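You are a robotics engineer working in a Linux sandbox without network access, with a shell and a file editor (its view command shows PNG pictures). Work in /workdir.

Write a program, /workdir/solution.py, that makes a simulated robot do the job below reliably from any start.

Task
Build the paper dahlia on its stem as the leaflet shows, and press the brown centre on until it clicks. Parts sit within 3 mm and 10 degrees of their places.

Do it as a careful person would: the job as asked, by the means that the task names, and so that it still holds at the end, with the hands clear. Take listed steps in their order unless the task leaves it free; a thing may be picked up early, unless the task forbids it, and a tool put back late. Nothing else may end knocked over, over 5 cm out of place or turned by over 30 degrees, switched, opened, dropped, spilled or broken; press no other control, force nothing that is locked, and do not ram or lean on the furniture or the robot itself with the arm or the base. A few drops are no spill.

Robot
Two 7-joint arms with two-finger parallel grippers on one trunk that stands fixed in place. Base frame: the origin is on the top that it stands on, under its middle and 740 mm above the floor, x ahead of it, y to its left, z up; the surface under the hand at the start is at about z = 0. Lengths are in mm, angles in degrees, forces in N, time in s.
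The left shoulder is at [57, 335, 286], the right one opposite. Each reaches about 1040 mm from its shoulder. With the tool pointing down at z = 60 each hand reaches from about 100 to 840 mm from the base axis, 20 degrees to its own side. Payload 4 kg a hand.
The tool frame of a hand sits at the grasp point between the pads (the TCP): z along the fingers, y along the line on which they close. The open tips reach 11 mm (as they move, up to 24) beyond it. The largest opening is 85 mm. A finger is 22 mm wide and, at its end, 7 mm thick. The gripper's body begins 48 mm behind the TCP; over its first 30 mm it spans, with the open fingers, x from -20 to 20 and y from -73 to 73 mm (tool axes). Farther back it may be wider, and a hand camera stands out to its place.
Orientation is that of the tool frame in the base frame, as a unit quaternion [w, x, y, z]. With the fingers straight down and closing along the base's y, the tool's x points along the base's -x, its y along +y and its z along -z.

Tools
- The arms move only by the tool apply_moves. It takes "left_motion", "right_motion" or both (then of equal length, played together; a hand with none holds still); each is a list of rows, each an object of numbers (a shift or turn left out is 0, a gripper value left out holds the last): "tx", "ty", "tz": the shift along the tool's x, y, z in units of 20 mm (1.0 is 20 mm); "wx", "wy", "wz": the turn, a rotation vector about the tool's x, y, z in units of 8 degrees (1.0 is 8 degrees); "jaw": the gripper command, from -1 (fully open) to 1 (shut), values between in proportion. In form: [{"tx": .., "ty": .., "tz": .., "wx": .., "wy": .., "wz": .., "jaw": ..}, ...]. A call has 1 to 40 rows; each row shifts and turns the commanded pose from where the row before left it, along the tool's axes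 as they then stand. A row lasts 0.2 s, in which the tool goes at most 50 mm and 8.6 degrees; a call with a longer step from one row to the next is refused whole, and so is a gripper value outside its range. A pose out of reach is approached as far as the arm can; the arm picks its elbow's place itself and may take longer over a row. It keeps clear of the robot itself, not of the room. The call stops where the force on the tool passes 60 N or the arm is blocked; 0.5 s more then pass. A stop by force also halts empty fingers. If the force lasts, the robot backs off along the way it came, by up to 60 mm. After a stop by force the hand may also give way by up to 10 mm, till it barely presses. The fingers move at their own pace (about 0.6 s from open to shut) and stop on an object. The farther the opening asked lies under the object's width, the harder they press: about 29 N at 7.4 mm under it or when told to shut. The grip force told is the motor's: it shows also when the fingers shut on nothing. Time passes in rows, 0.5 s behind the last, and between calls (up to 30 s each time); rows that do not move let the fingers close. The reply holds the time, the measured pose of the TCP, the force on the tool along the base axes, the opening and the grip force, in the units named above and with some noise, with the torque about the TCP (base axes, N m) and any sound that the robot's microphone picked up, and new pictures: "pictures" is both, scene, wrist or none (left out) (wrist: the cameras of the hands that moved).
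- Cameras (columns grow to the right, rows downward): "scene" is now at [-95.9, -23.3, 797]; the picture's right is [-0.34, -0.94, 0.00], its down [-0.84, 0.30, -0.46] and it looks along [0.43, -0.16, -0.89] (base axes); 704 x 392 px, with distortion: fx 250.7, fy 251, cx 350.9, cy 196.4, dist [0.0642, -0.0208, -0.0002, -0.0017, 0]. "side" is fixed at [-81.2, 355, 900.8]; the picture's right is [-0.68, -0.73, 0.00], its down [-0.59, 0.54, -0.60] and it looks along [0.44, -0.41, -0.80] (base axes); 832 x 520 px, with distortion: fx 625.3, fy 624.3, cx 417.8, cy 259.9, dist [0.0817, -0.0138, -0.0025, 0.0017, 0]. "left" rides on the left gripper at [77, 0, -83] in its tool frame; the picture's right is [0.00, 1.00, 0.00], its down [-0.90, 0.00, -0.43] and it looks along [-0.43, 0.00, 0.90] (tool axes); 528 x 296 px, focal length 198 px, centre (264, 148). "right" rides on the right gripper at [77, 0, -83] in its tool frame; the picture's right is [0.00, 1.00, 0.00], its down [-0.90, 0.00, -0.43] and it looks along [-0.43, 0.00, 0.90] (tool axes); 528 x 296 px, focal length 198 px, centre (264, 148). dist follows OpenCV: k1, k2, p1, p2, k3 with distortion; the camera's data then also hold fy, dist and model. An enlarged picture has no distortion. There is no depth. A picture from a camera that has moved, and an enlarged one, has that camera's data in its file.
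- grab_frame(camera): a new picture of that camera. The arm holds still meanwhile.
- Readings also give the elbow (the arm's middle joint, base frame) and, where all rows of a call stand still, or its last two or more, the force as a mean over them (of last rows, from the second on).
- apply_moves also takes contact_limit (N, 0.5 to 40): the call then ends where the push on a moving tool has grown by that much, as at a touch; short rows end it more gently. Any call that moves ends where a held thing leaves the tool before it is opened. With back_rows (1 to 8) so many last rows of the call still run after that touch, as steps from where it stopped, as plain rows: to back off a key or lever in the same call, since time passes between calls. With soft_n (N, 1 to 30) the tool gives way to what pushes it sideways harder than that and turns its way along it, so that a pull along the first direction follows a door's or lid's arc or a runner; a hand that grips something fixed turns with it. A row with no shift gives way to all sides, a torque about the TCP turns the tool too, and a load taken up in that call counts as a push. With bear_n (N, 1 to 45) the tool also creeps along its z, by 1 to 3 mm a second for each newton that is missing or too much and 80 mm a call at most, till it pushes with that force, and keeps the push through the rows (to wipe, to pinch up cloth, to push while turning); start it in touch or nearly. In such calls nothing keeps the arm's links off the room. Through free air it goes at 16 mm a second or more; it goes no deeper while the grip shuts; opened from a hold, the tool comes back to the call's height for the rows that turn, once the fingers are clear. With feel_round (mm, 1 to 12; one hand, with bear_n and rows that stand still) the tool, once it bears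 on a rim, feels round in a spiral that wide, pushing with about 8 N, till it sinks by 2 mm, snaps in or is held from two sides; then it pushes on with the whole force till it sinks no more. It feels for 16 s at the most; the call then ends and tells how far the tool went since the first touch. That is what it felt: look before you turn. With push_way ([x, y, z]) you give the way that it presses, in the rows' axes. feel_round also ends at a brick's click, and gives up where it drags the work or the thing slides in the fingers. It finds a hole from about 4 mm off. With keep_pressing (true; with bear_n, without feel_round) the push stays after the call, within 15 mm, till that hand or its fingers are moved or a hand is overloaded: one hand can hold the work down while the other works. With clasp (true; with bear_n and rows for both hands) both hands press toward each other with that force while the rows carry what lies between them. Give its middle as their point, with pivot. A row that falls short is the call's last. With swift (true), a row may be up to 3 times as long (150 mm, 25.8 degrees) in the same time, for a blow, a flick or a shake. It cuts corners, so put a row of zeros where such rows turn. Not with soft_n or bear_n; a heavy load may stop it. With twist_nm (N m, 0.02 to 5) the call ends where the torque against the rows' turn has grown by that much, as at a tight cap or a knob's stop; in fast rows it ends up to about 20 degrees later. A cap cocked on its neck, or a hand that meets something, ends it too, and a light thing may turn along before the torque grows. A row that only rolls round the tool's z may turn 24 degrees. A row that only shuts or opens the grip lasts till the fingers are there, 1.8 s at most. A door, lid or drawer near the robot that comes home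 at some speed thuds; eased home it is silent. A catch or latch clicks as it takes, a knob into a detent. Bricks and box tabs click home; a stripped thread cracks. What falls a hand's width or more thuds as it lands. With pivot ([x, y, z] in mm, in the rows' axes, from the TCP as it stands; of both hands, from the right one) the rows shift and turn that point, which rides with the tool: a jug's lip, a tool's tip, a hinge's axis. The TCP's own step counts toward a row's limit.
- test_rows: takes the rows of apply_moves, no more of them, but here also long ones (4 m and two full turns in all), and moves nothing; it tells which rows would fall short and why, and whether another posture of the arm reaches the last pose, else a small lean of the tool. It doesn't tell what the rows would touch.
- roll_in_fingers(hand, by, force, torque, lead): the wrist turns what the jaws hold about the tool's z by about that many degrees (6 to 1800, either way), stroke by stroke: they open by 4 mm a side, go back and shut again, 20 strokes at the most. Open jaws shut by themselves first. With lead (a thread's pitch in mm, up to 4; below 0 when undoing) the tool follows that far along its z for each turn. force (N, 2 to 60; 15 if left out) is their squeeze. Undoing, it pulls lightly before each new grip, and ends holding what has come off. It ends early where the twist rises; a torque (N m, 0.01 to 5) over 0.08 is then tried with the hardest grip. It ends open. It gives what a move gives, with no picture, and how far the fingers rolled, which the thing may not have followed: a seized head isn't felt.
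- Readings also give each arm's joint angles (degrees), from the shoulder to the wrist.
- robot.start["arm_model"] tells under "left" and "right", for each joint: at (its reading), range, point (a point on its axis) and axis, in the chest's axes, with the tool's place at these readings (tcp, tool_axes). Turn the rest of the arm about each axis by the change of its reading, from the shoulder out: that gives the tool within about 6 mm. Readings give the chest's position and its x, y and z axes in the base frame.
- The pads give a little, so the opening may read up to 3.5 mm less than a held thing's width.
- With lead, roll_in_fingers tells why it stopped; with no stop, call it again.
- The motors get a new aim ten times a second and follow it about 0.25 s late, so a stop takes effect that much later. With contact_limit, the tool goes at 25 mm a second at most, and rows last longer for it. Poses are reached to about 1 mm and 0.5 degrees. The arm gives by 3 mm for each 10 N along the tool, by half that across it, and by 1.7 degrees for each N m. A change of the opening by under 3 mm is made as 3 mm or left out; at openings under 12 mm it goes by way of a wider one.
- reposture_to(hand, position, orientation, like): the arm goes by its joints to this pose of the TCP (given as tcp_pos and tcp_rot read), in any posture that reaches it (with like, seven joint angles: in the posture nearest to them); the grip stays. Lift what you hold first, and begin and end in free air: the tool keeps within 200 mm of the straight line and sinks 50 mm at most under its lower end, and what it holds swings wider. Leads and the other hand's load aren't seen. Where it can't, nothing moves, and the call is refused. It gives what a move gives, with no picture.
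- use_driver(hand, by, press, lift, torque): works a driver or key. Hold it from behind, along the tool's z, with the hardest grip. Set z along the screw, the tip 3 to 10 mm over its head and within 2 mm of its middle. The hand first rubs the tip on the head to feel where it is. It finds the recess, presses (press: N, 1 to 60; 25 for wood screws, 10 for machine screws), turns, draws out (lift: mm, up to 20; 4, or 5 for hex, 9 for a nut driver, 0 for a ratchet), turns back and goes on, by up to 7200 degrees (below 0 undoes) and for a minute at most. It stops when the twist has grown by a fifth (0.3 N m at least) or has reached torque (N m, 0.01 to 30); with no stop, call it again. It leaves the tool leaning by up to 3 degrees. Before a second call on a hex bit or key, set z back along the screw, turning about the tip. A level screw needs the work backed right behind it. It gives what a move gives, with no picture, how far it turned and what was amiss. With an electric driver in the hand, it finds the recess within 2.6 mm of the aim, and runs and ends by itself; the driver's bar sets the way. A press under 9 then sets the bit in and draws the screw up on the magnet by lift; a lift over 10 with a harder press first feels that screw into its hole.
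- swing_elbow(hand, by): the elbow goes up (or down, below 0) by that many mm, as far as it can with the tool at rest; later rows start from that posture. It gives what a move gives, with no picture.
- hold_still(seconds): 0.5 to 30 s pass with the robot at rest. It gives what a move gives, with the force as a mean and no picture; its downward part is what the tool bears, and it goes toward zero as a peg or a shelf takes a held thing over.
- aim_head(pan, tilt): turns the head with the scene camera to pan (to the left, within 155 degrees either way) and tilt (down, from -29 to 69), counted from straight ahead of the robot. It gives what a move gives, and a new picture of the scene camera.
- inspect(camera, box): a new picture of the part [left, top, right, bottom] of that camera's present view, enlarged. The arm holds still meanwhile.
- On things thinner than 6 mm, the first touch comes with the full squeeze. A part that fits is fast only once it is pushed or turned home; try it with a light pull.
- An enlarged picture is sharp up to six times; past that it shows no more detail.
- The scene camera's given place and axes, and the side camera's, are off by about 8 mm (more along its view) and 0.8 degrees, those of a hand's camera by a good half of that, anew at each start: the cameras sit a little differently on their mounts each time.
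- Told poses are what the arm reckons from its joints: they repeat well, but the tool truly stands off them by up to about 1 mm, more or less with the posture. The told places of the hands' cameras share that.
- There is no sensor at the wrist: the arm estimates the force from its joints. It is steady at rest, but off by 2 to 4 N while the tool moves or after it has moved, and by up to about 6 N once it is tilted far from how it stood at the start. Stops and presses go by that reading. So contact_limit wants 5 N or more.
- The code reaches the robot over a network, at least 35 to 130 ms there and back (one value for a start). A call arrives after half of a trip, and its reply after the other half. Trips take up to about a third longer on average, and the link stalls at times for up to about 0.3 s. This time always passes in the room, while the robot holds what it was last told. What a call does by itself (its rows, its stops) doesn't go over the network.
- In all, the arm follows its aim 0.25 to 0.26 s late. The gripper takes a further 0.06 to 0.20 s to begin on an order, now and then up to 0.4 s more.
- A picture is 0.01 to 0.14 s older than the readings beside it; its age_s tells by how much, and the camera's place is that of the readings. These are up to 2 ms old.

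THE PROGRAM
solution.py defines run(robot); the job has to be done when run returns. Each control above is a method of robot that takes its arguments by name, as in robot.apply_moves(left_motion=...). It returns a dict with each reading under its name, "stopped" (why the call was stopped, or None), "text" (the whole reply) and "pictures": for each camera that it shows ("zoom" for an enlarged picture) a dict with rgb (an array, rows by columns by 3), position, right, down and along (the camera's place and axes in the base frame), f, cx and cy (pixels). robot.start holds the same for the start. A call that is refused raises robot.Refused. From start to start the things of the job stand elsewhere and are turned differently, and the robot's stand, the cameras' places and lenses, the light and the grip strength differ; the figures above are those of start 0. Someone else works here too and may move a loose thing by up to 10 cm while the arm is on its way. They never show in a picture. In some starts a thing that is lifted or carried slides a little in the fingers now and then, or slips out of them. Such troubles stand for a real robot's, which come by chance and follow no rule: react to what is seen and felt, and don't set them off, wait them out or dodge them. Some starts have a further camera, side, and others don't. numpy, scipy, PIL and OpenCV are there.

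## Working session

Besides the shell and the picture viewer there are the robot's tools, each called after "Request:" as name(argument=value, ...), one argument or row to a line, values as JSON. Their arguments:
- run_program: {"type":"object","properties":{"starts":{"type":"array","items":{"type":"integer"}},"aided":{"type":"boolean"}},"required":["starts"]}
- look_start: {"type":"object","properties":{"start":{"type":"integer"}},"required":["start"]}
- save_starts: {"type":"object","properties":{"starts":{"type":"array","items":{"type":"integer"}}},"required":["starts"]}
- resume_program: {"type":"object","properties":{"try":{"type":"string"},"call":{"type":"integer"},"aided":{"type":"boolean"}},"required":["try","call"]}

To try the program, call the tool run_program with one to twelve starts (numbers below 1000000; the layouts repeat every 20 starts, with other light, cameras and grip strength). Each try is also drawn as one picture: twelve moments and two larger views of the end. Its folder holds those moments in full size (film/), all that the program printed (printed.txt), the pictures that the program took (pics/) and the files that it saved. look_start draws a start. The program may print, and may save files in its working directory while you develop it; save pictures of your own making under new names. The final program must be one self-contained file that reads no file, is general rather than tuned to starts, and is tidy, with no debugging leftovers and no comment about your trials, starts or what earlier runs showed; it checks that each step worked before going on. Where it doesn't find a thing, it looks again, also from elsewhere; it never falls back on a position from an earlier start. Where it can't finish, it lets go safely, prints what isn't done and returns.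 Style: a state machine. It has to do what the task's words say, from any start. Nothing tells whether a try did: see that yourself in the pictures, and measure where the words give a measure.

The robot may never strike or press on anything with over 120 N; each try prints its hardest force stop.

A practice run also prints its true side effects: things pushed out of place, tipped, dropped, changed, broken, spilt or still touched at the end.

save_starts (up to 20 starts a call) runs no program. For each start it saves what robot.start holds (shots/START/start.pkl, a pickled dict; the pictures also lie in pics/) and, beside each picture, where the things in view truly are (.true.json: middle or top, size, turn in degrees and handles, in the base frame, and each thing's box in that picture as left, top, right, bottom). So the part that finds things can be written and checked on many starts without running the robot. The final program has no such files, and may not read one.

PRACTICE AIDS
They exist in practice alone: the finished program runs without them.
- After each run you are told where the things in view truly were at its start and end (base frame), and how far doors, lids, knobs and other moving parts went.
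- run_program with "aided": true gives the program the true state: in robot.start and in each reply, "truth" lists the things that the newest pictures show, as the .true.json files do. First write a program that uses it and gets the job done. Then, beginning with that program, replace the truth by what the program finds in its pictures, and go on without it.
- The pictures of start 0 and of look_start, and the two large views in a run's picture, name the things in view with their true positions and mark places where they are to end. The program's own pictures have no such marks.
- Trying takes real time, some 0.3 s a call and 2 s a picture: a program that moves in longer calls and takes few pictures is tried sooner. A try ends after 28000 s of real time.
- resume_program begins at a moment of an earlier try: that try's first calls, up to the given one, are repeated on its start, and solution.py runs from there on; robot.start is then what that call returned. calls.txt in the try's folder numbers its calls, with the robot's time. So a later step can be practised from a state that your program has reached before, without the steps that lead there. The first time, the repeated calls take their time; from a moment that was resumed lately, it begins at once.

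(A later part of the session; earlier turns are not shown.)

```bash
cd /workdir && cat src/e_job.py
```

```text
# ---------------------------------------------------------------------------------------------
# The job
# ---------------------------------------------------------------------------------------------

class State(Enum):
    SURVEY = auto()
    CALIBRATE = auto()
    FIND = auto()
    EXAMINE = auto()
    GRASP = auto()
    LIFT = auto()
    SET_DOWN = auto()
    ALIGN = auto()
    THREAD = auto()
    SEAT = auto()
    VERIFY = auto()
    REGRIP = auto()
    PRESS = auto()
    RECOVER = auto()
    DONE = auto()
    GIVEN_UP = auto()


MOST_SETBACKS = 10
GOOD_OVERLAP = 0.75
MOST_SKEW = 14.0
WORKING_WINDING = 100.0
BACK_OFF = 45.0
GRASP_SKEWS = (0, 4, 8, 12, 16, 20, 25, 30, 35, 40, 45, 50, 60, 75, 90)
PRESSES = (25, 32, 40)
CALIBRATION_SHOTS = ((85, (0, 0, 40)), (45, (50, 0, 60)), (85, (0, 60, 60)), (85, (0, -60, 60)),
                     (130, (0, 0, 40)), (175, (50, 0, 100)), (225, (0, 0, 40)))


def grasp_of(part, spin, skew):
    """The hand's pose in the part's frame: spun about its axis and skewed about the closing line."""
    grip = part.grip
    pinch = Pose(UP * grip.pinch, turn(0, 0, spin) @ turn(0, skew, 0))
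    return pinch @ Pose(UP * (finger_length(grip.width) - grip.bite))


class Builder:
    """The state machine. Each state is a method that returns the next state."""

    def __init__(self, robot):
        self.robot = robot
        self.arms = [Arm(robot, 'left'), Arm(robot, 'right')]
        self.room = None
        self.calibrated = False
        self.scene_shift = np.zeros(3)
        self.todo = list(LEAFLET_ORDER)
        self.setbacks = 0
        self.leads = iter(())
        self.views = []
        self.found = None
        self.held = None
        self.clicked = False

    @property
    def part(self):
        return self.todo[0]

    def run(self):
        state = State.SURVEY
        while state not in (State.DONE, State.GIVEN_UP):
            try:
                state = getattr(self, state.name.lower())()
            except (Setback, self.robot.Refused) as setback:
                print(f'{self.part.name}, {state.name.lower()}: {setback}')
                self.setbacks += 1
                state = State.RECOVER if self.setbacks <= MOST_SETBACKS else State.GIVEN_UP
        self.withdraw()
        if state is State.DONE:
            print('The dahlia is built and its centre has clicked on.')
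        else:
            print('Not done: ' + ', '.join(part.name for part in self.todo))

    # States ------------------------------------------------------------------------------------

    def survey(self):
        self.room = Room(self.look_from_head())
        return State.CALIBRATE

    def calibrate(self):
        """Each hand looks at the stem from several sides, to learn its place and its camera's mount."""
        rough, places = self.room.stand, []
        for arm in self.arms:
            self.use(arm)
            arm.mount = np.zeros(6)
            arm.travel(arm.wound(rough(UP * (PIN_TOP + 150)), 85))
            views = [arm.look(rough(UP * 95), 110)]
            rough = scan_edges(views[0], stand_edges, rough, 36, 2)
            for winding, (x, y, z) in CALIBRATION_SHOTS:
                arm.go(arm.wound(rough(UP * PIN_TOP), winding) @ Pose((x, y, z)))
                views.append(arm.look(rough(UP * (PIN_TOP - 25)), 35))
            arm.mount, stand, share = calibrate(views, rough)
            if share < 0.45:
                raise Setback('the views of the stem do not agree')
            places.append(stand.at)
            rough = stand
        if norm(places[0] - places[1]) > 5:
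            raise Setback('the hands do not agree on the place of the stem')
        for arm, place in zip(self.arms, places):
            arm.bias = place - np.mean(places, 0)
        self.scene_shift = np.mean(places, 0) - self.room.stand.at
        self.room.move_stand_to(np.mean(places, 0))
        self.calibrated = True
        return State.FIND

    def find(self):
        top = TopView(self.look_from_head(self.fixtures()))
        others = {part: top.sightings(part) for part in self.todo[1:]}
        self.room.loose = {part: places[0] for part, places in others.items() if places}
        self.leads = self.search(top)
        return State.EXAMINE

    def examine(self):
        """Measures the part from two sides at the next place where it may be."""
        lead = next(self.leads, None)
        if lead is None:
            raise Setback('it is nowhere in sight')
        arm = self.use(min(self.arms, key=lambda arm: norm(arm.shoulder - lead)))
        arm.set_opening(WIDE_OPEN)
        above = np.array([*lead[:2], max(TRAVEL_HEIGHT, lead[2] + 110)])
        windings = max(((winding, winding + 80) for winding in range(50, 240, 20)),
                       key=lambda pair: min(self.outlook(arm.wound(above, winding)) for winding in pair))
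        hidden = self.fixtures() if lead[2] < COLLAR_TOP else self.lookalikes()
        self.views = []
        for winding in windings:
            arm.travel(arm.wound(above, winding))
            self.views.append(arm.look(lead, self.part.radius + 25, hidden))
        self.found, overlap = locate(self.part, self.views, lead)
        if overlap < GOOD_OVERLAP:
            return State.EXAMINE
        return State.VERIFY if self.on_stem(self.found) else State.GRASP

    def grasp(self):
        part = self.part
        arm, hand = self.choose(self.grasp_options())
        grasp = self.found.inverse() @ hand
        arm.set_opening(part.grip.opened)
        arm.go(*self.way_in(hand)[:-1])

        view = arm.look(self.found(part.middle), part.radius + 12, self.lookalikes())
        pose, overlap = refine(part, [view, *self.views], self.found, np.full(6, 3.0))
        if overlap < GOOD_OVERLAP - 0.1:
            raise Setback('it has moved')
        pose = self.spun_like(self.sharpen(pose), self.found)

        hand = pose @ grasp
        arm.settle(hand.shifted(BACK_OFF * hand.axis))
        if arm.feel(hand.shifted(8 * hand.axis).at - arm.pose.at) > 3:
            raise Setback('something is in the way of the fingers')
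        arm.settle(hand.shifted(8 * hand.axis))
        if arm.feel(-8 * hand.axis, limit=5) > part.grip.bite + 0.5:
            raise Setback('the fingers do not get deep enough')
        self.close_on(pose)
        return State.LIFT

    def lift(self):
        arm, stand = self.arm, self.room.stand
        way = [arm.pose.shifted(UP * 55)]
        outward = (self.found.at - stand.at) * [1, 1, 0]
        missing = self.room.flower_radius() + self.part.radius + 12 - norm(outward)
        if missing > 0 and self.found.at[2] < COLLAR_TOP:
            way = [arm.pose.shifted(UP * 20), arm.pose.shifted(UP * 45 + missing * unit(outward))]
        arm.go(*way, step=12)
        arm.go(arm.pose.raised_to(max(TRAVEL_HEIGHT, arm.pose.at[2])), step=30)
        self.measure_held()
        return State.SET_DOWN if self.held.tilt > MOST_SKEW else State.ALIGN

    def set_down(self):
        """Puts a badly held part on a free spot of the mat, from where it can be taken straight."""
        arm, hand = self.choose(self.set_down_options())
        *approach, _, hand = self.way_in(hand)
        arm.go(*approach, hand.shifted(UP * 30), step=25)
        self.measure_held()
        lowest = (arm.pose @ self.held)(self.part.points)[:, 2].min()
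        arm.feel(UP * (MAT_TOP - 0.5 - lowest), limit=5)
        self.let_go()
        self.setbacks += 1
        return State.FIND if self.setbacks <= MOST_SETBACKS else State.GIVEN_UP

    def align(self):
        """Brings the hole over the pin's tip, with the petals pointing as the leaflet shows."""
        arm, over = self.arm, self.room.stand(UP * (PIN_TOP + 6)) + self.arm.bias
        hand = self.hand_for(over, arm.wound(over, WORKING_WINDING))
        arm.travel(hand.raised_to(max(TRAVEL_HEIGHT, hand.at[2] + 25)), step=30)
        for _ in range(5):
            arm.settle(self.hand_for(over, arm.pose))
            pose = self.measure_held()
            if self.held.tilt > MOST_SKEW + 6:
                return State.SET_DOWN
            if norm((pose.at - over)[:2]) < 0.6 and pose.tilt < 2 and abs(self.misturn(pose)) < 2:
                return State.THREAD
        raise Setback('it does not come to rest over the pin')

    def thread(self):
        arm, seat = self.arm, self.room.seat(self.part)
        arm.sounds = ''
        height = (arm.pose @ self.held).at[2]
        left = arm.feel(UP * (seat.at[2] + 3 - height), limit=8)
        self.check_held()
        if left > 3:
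            raise Setback('it does not slide down the pin')
        return State.SEAT

    def seat(self):
        """Turns the part true just above its seat, lowers it and lets go."""
        arm, seat = self.arm, self.room.seat(self.part)
        for _ in range(3):
            pose = self.measure_held()
            if abs(self.misturn(pose)) < 2:
                break
            arm.go(Pose(pose.at).spun(-self.misturn(pose)) @ Pose(-pose.at) @ arm.pose, step=2)
        arm.feel(UP * (seat.at[2] - 1 - pose.at[2]))
        self.let_go()
        return State.VERIFY

    def verify(self):
        arm, part, seat = self.arm, self.part, self.room.seat(self.part)
        self.clicked |= part is CENTRE and self.heard_click()
        arm.travel(arm.wound(seat.at + UP * 150, WORKING_WINDING))
        arm.set_opening(WIDE_OPEN)
        view = arm.look(seat(part.middle), part.radius + 15, self.lookalikes())
        start = Silhouettes(part, [view], 2).best_spin(seat.shifted(arm.bias))
        self.found, overlap = refine(part, [view], start, np.array([0.5, 0.5, 5, 3, 3, 10]))
        if overlap < GOOD_OVERLAP - 0.1 or not self.on_stem(self.found):
            raise Setback('it is not on the stem')
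        if self.found.at[2] > seat.at[2] + (2.5 if part.is_ring else 5) or abs(self.misturn(self.found)) > 5:
            return State.REGRIP
        if part is CENTRE and not self.clicked:
            return State.PRESS
        self.room.built.append(self.todo.pop(0))
        self.setbacks = 0
        return State.FIND if self.todo else State.DONE

    def regrip(self):
        """Takes hold again of a part that sits too high on the stem or is turned wrongly."""
        arm, part = self.arm, self.part
        self.setbacks += 1
        if self.setbacks > MOST_SETBACKS:
            return State.GIVEN_UP
        hand = Pose(self.found.at + grasp_of(part, 0, 0).at, arm.pose.axes)
        arm.set_opening(part.grip.opened)
        arm.settle(hand.shifted(UP * 30))
        if arm.feel(-30 * UP, limit=5) > part.grip.bite + 0.5:
            raise Setback('the fingers do not get deep enough')
        self.close_on(self.found)
        arm.go(arm.pose.shifted(UP * 3), step=2)
        return State.THREAD

    def press(self):
        """Presses on the top of the centre with the shut fingertips until it clicks."""
        arm = self.arm
        arm.set_opening(0)
        touch = Pose(self.found(UP * (CENTRE.height + finger_length(0))), arm.pose.axes)
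        arm.settle(touch.shifted(UP * 8))
        arm.sounds = ''
        arm.feel(-11 * UP)
        for force in PRESSES:
            if not self.heard_click():
                arm.play([{'tz': 0.0}] * 6, bear_n=force)
        arm.play(arm.rows([arm.pose.shifted(UP * 45)], 10, 8))
        if not self.heard_click():
            raise Setback('it has not clicked')
        return State.VERIFY

    def recover(self):
        """Gets the hand clear and picks the job up where it stands."""
        arm = self.arm
        if self.held is not None and arm.holds(self.part):
            arm.go(arm.pose.raised_to(max(TRAVEL_HEIGHT, arm.pose.at[2])), step=8)
            return State.ALIGN if self.setbacks % 3 else State.SET_DOWN
        self.held = None
        if arm.pose.at[2] < TRAVEL_HEIGHT - 10:
            arm.go(arm.pose.shifted(BACK_OFF * arm.pose.axis), step=10)
        return State.FIND if self.calibrated else State.SURVEY

    def withdraw(self):
        """Lets go of what is held, as low down as it safely can, and parks both arms."""
        steps = [self.set_down] if self.held is not None and self.arm.holds(self.part) else []
        for step in steps + [arm.park for arm in self.arms]:
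            try:
                step()
            except (Setback, self.robot.Refused) as setback:
                print(f'While withdrawing: {setback}')

    # Looking -----------------------------------------------------------------------------------

    def look_from_head(self, hidden=()):
        for arm in self.arms:
            arm.park()
        pan = (0, 12, -12)[self.setbacks % 3]
        whole = View(self.robot.aim_head(pan=pan, tilt=60)['pictures']['scene'])
        middle, half = whole.project(np.array([330, 0, 0])), whole.focal * [0.85, 0.45]
        box = np.clip([middle - half, middle + half], 0, whole.size).round().astype(int)
        picture = self.robot.inspect(camera='scene', box=box.ravel().tolist())['pictures']['zoom']
        return View(picture, np.append(self.scene_shift @ whole.camera.axes, np.zeros(3)), hidden)

    def fixtures(self):
        """The bodies that no loose part on the table can be seen through."""
        return [self.room.leaflet_body(), *self.room.flower_bodies()]

    def lookalikes(self):
        """The bodies that share a colour with the part."""
        leaves = [self.room.stand(LEAVES)] if self.part is CALYX else []
        return [self.room.leaflet_body(), *leaves]

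    def search(self, top):
        """Yields places to examine: those seen from the head, the flower, those seen from the hands."""
        yield from top.sightings(self.part)[:3]
        yield self.room.seat(self.part)(UP * 20)
        for arm in self.arms:
            for x, y, winding in ((260, 420, 150), (300, 150, 240), (380, 170, 120), (200, 60, 60)):
                self.use(arm).travel(arm.wound((x, y * arm.sign, 320), winding))
                arm.set_opening(WIDE_OPEN)
                yield from TopView(arm.look(hidden=self.fixtures())).sightings(self.part)[:2]

    def outlook(self, hand):
        """How well the camera of a hovering hand sees past the flower and keeps off the leaflet."""
        camera = hand(HAND_CAMERA.at)
        return min(norm((camera - self.room.stand.at)[:2]), 220) - 0.01 * camera[0]

    def sharpen(self, pose):
        """Corrects the part's place by an enlarged view of its core."""
        view = self.arm.look(pose(UP * self.part.core[-1][1] * 0.7), 24)
        edges, tilt = (hub_edges, 0.2) if self.part.is_ring else (cap_edges, 3)
        closer, share = fit_pose([view], edges, pose, (1, 1, 0.4, tilt, tilt, tilt), (1.5, 1, 0.5, 0.3))
        return closer if share > 0.35 else pose

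    def measure_held(self):
        """Sees how the part sits in the fingers, and returns its pose."""
        arm, part = self.arm, self.part
        self.check_held()
        guess = arm.pose @ self.held
        view = arm.look(guess(part.middle), part.radius + 15, self.lookalikes())
        give = np.array([3, 3, 2, 8, 8, 8])
        pose, overlap = refine(part, [view], guess, give)
        if overlap < 0.88:
            rough = Silhouettes(part, [view], 2)
            starts = [rough.best_spin(rough.fit(guess.nudged(np.append(np.zeros(3), skew * arm.pose.axes[:, 1])),
                                                (6, 4, 3, 2), 2 * give)) for skew in (-20, 0, 20)]
            other = refine(part, [view], min(starts, key=rough.cost), give)
            pose, overlap = max((pose, overlap), other, key=lambda fit: fit[1])
        self.check_held()
        if overlap < GOOD_OVERLAP - 0.15:
            raise Setback('it is not in the fingers as it should be')
        pose = self.sharpen(pose)
        self.held = arm.pose.inverse() @ pose
        return pose

    def on_stem(self, pose):
        x, y, z = self.room.stand.inverse()(pose.at)
        return np.hypot(x, y) < 4 and COLLAR_TOP - 5 < z < PIN_TOP and pose.tilt < 15

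    def misturn(self, pose):
        return wrap(pose.yaw - self.room.stand.yaw, self.part.period)

    def spun_like(self, pose, other):
        """The same pose of the part, spun about its axis to be as near to the other as can be."""
        return pose.spun((pose.inverse() @ other).yaw - wrap((pose.inverse() @ other).yaw, self.part.period))

    def heard_click(self):
        return any(word in self.arm.sounds for word in ('click', 'snap'))

    # Handling ----------------------------------------------------------------------------------

    def use(self, arm):
        if arm is not self.arm:
            self.arm.park()
            self.arm = arm
        return arm

    def close_on(self, pose):
        arm, part = self.arm, self.part
        arm.set_opening(part.grip.shut)
        if not arm.holds(part):
            arm.set_opening(part.grip.opened)
            raise Setback('the fingers have not closed on it')
        self.held = arm.pose.inverse() @ pose

    def check_held(self):
        if not self.arm.holds(self.part):
            raise Setback('it has left the fingers')

    def let_go(self):
        arm = self.arm
        arm.set_opening(self.part.grip.width + 7)
        self.held = None
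        arm.go(arm.pose.shifted(BACK_OFF * arm.pose.axis), step=8)

    def hand_for(self, place, like):
        """The hand's pose, as near in turn to like as can be, that holds the part true at a place."""
        return self.spun_like(Pose(place, self.room.stand.axes), like @ self.held) @ self.held.inverse()

    @staticmethod
    def way_in(hand):
        """From travel height to the hand's pose, the last stretch along the fingers."""
        before = hand.shifted(BACK_OFF * hand.axis)
        return before.raised_to(max(TRAVEL_HEIGHT, before.at[2])), before, hand

    def grasp_options(self):
        part, pose = self.part, self.found
        across = pose.axes.T @ np.cross(UP, pose.axis)
        level_pinch = bearing(across) - 90 if pose.tilt > 3 else 0
        floor = pose(part.points)[:, 2].min()
        most = 20 if part.grip.width < 22 else 90
        for spin, skew in product(range(0, 360, 15), {s * k for s in GRASP_SKEWS for k in (1, -1) if s <= most}):
            hand = pose @ grasp_of(part, level_pinch + spin, skew)
            tips = hand(finger_bodies(part.grip.width)[0] * [1, 1, 1]), hand(finger_bodies(part.grip.width)[1])
            if hand.tilt < 58 and np.vstack(tips)[:, 2].min() > floor - 2:
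                for arm in self.arms:
                    yield abs(skew) + 10 * (abs(skew) > MOST_SKEW), arm, hand

    def set_down_options(self):
        part, room = self.part, self.room
        for x, y in product(range(-300, 301, 50), range(-100, 101, 50)):
            spot = room.mat((x, y, 0))
            gap = room.clearance(np.array([spot + UP * 20, spot + UP * 110]), part.radius)
            if gap < 15 or room.mat_margin(spot) < 30 or norm(spot - room.stand.at) < 150:
                continue
            cost = 0.02 * norm(spot - self.arm.pose.at * [1, 1, 0]) + 0.1 * max(60 - gap, 0)
            cost += 0.3 * max(30 - max(arm.slack(Pose(spot + UP * 30)) for arm in self.arms), 0)
            for spin in range(0, 360, 20):
                yield cost, self.arm, Pose(spot).spun(spin) @ self.held.inverse()
            if not part.is_ring:
                outward = UP * 0 + [0, np.sign(spot[1] - room.stand.at[1]), 0]
                lying = Pose(spot + UP * part.radius, turn(*lean_to(outward))) @ Pose(-part.middle)
                for spin in range(0, 360, 10):
                    hand = lying.spun(spin) @ self.held.inverse()
                    if abs(hand.axes[2, 1]) < 0.1:
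                        yield cost + 100, self.arm, hand

    def choose(self, options):
        """The cheapest of the (cost, arm, hand pose) options that is clear and that the arm can reach."""
        rated = []
        for cost, arm, hand in options:
            entry, before, _ = way = self.way_in(hand)
            slack, winding = min(arm.slack(pose) for pose in way[1:]), arm.winding(hand)
            if slack < 0 or not 40 < winding < 320 or hand.tilt > 58:
                continue
            stops = [hand] + [before.raised_to(z) for z in np.linspace(before.at[2], entry.at[2], 5)]
            centres = np.array([stop(HAND_BALLS[:, :3]) for stop in stops])
            gap = min(self.room.clearance(centres, HAND_BALLS[:, 3]).min(),
                      (centres[..., 2] - HAND_BALLS[:, 3]).min() - MAT_TOP)
            if gap > 4:
                cost += 0.25 * max(30 - gap, 0) + 0.1 * max(25 - slack, 0) + 0.01 * abs(winding - 150)
                rated.append((cost + 0.004 * norm(hand.at - arm.shoulder), arm, hand))
        refused = []
        for _, arm, hand in sorted(rated, key=lambda option: option[0]):
            if any(arm is other and norm(hand(WRIST) - wrist) < 12 for other, wrist in refused):
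                continue
            self.use(arm)
            way = self.way_in(hand)
            if arm.reaches(*way, *way[::-1][1:]):
                return arm, hand
            refused.append((arm, hand(WRIST)))
            if len(refused) > 40:
                break
        raise Setback('no hand can get there')


def run(robot):
    Builder(robot).run()
```

```bash
cd /workdir && cat src/dev.py
```

```text
# ======== development only ========
import time as _time
np.set_printoptions(precision=1, suppress=True, linewidth=200)
_T = {'truth': {}, 't': 0, 'n': 0, 'calls': 0, 'state': ''}
_NAMES = {CENTRE.name: 'flower centre'}
class _Spy:
    def __init__(s, r): s._r = r; s.start = r.start; s.Refused = r.Refused
    def __getattr__(s, n):
        f = getattr(s._r, n)
        def g(**k):
            o = f(**k); _T['calls'] += 1
            for t in o.get('truth') or []: _T['truth'][t['name']] = t
            _T['t'] = o.get('time', _T['t'])
            if n == 'test_rows' and 'short' in o['text']: print('     test_rows:', o['text'][:230])
            if o.get('stopped') or o.get('heard') or 'short' in o['text'] and n != 'test_rows':
                h = 'left' if 'left_motion' in k else 'right'
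                print('     #%d t=%s stopped=%s heard=%s' % (_T['calls'], _T['t'], (o.get('stopped') or '')[:150], o.get('heard')), o.get(h + '_tcp_pos'), o.get(h + '_ft_force'), 'w', o.get(h + '_width'), [l[:200] for l in o['text'].split('\n') if 'short' in l])
            return o
        return g
def _tr(part):
    t = _T['truth'].get(_NAMES.get(part.name, part.name))
    return '' if not t else ' TRUE c%s yaw %s tilt %s z%s' % (t['centre'], t['yaw'], t['tilt'], t['foot_top_z'])
def _ps(p): return 'at%s lean%s yaw %.1f' % (p.at, lean_to(p.axis)[:2], p.yaw)
def _save(view, part, pose, tag, edges=None):
    im = (255 * (view.image / 255) ** .75).astype(np.uint8)[:, :, ::-1].copy()
    cv2.drawContours(im, cv2.findContours((view.usable < .5).astype(np.uint8), cv2.RETR_LIST, cv2.CHAIN_APPROX_NONE)[0], -1, (255, 0, 0), 1)
    if edges is None:
        m = coloured(view.hsv, part.colour); d = Silhouettes(part, [view]).drawn(pose)[0] > 0; u = view.usable > 0
        im[d & ~m & u] = (255, 255, 0); im[~d & m & u] = 255
    else:
        for p in view.project(pose(edges(view, pose)[0])): cv2.circle(im, tuple(int(x) for x in np.round(p * 4)), 3, (255, 255, 0), -1, shift=2)
    _T['n'] += 1; cv2.imwrite('d%03d_%s_%s.jpg' % (_T['n'], _T['state'], tag), im, [cv2.IMWRITE_JPEG_QUALITY, 92])
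_refine = refine
def refine(part, views, pose, give):
    p, o = _refine(part, views, pose, give)
    print('   refine d%03d' % (_T['n'] + 1), _ps(p), 'overlap %.2f' % o, _tr(part))
    for v in views[:2 if _T['state'] == 'examine' else 1]: _save(v, part, p, part.name.split()[0])
    return p, o
_sharpen = Builder.sharpen
def _sh(self, pose):
    global fit_pose
    keep = fit_pose
    def spy(views, edges, pose, give, reaches):
        p, s = keep(views, edges, pose, give, reaches); _save(views[0], self.part, p, 'core', edges)
        print('   sharpen d%03d' % _T['n'], p.at - pose.at, 'share %.2f' % s, 'rel', _ps(self.arm.pose.inverse() @ p), 'w', self.arm.opening); return p, s
    fit_pose = spy
    try: return _sharpen(self, pose)
    finally: fit_pose = keep
Builder.sharpen = _sh
_cal = calibrate
def calibrate(views, rough):
    m, s, sh = _cal(views, rough); print('   mount', np.round(m, 2).tolist(), 'stand', np.round(s.at, 2).tolist(), 'from', rough.at, 'share %.2f' % sh); return m, s, sh
_choose = Builder.choose
def _ch(self, options):
    t0 = _time.time(); arm, hand = _choose(self, options)
    print('   choose', arm.side, _ps(hand), 'wind %.0f slack %.0f' % (arm.winding(hand), arm.slack(hand)), 'skew %.0f' % (self.found.inverse() @ hand).tilt, '%.1fs' % (_time.time() - t0)); return arm, hand
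Builder.choose = _ch
_feel = Arm.feel
def _fe(self, shift, limit=6):
    left = _feel(self, shift, limit); print('   feel', shift, 'left %.1f' % left, self.pose.at); return left
Arm.feel = _fe
def _wrap_state(name):
    f = getattr(Builder, name)
    def g(self):
        _T['state'] = name; print('[%s] %s #%d t=%s %s' % (name, self.part.name, _T['calls'], _T['t'], self.arm.side)); r = f(self)
        if name == 'survey': print('   mat', _ps(self.room.mat), self.room.mat_reach, 'stand', self.room.stand.at, 'leaflet', _ps(self.room.leaflet), self.room.leaflet_reach)
        return r
    setattr(Builder, name, g)
for _s in State:
    if hasattr(Builder, _s.name.lower()): _wrap_state(_s.name.lower())
def run(robot):
    Builder(_Spy(robot)).run()
```

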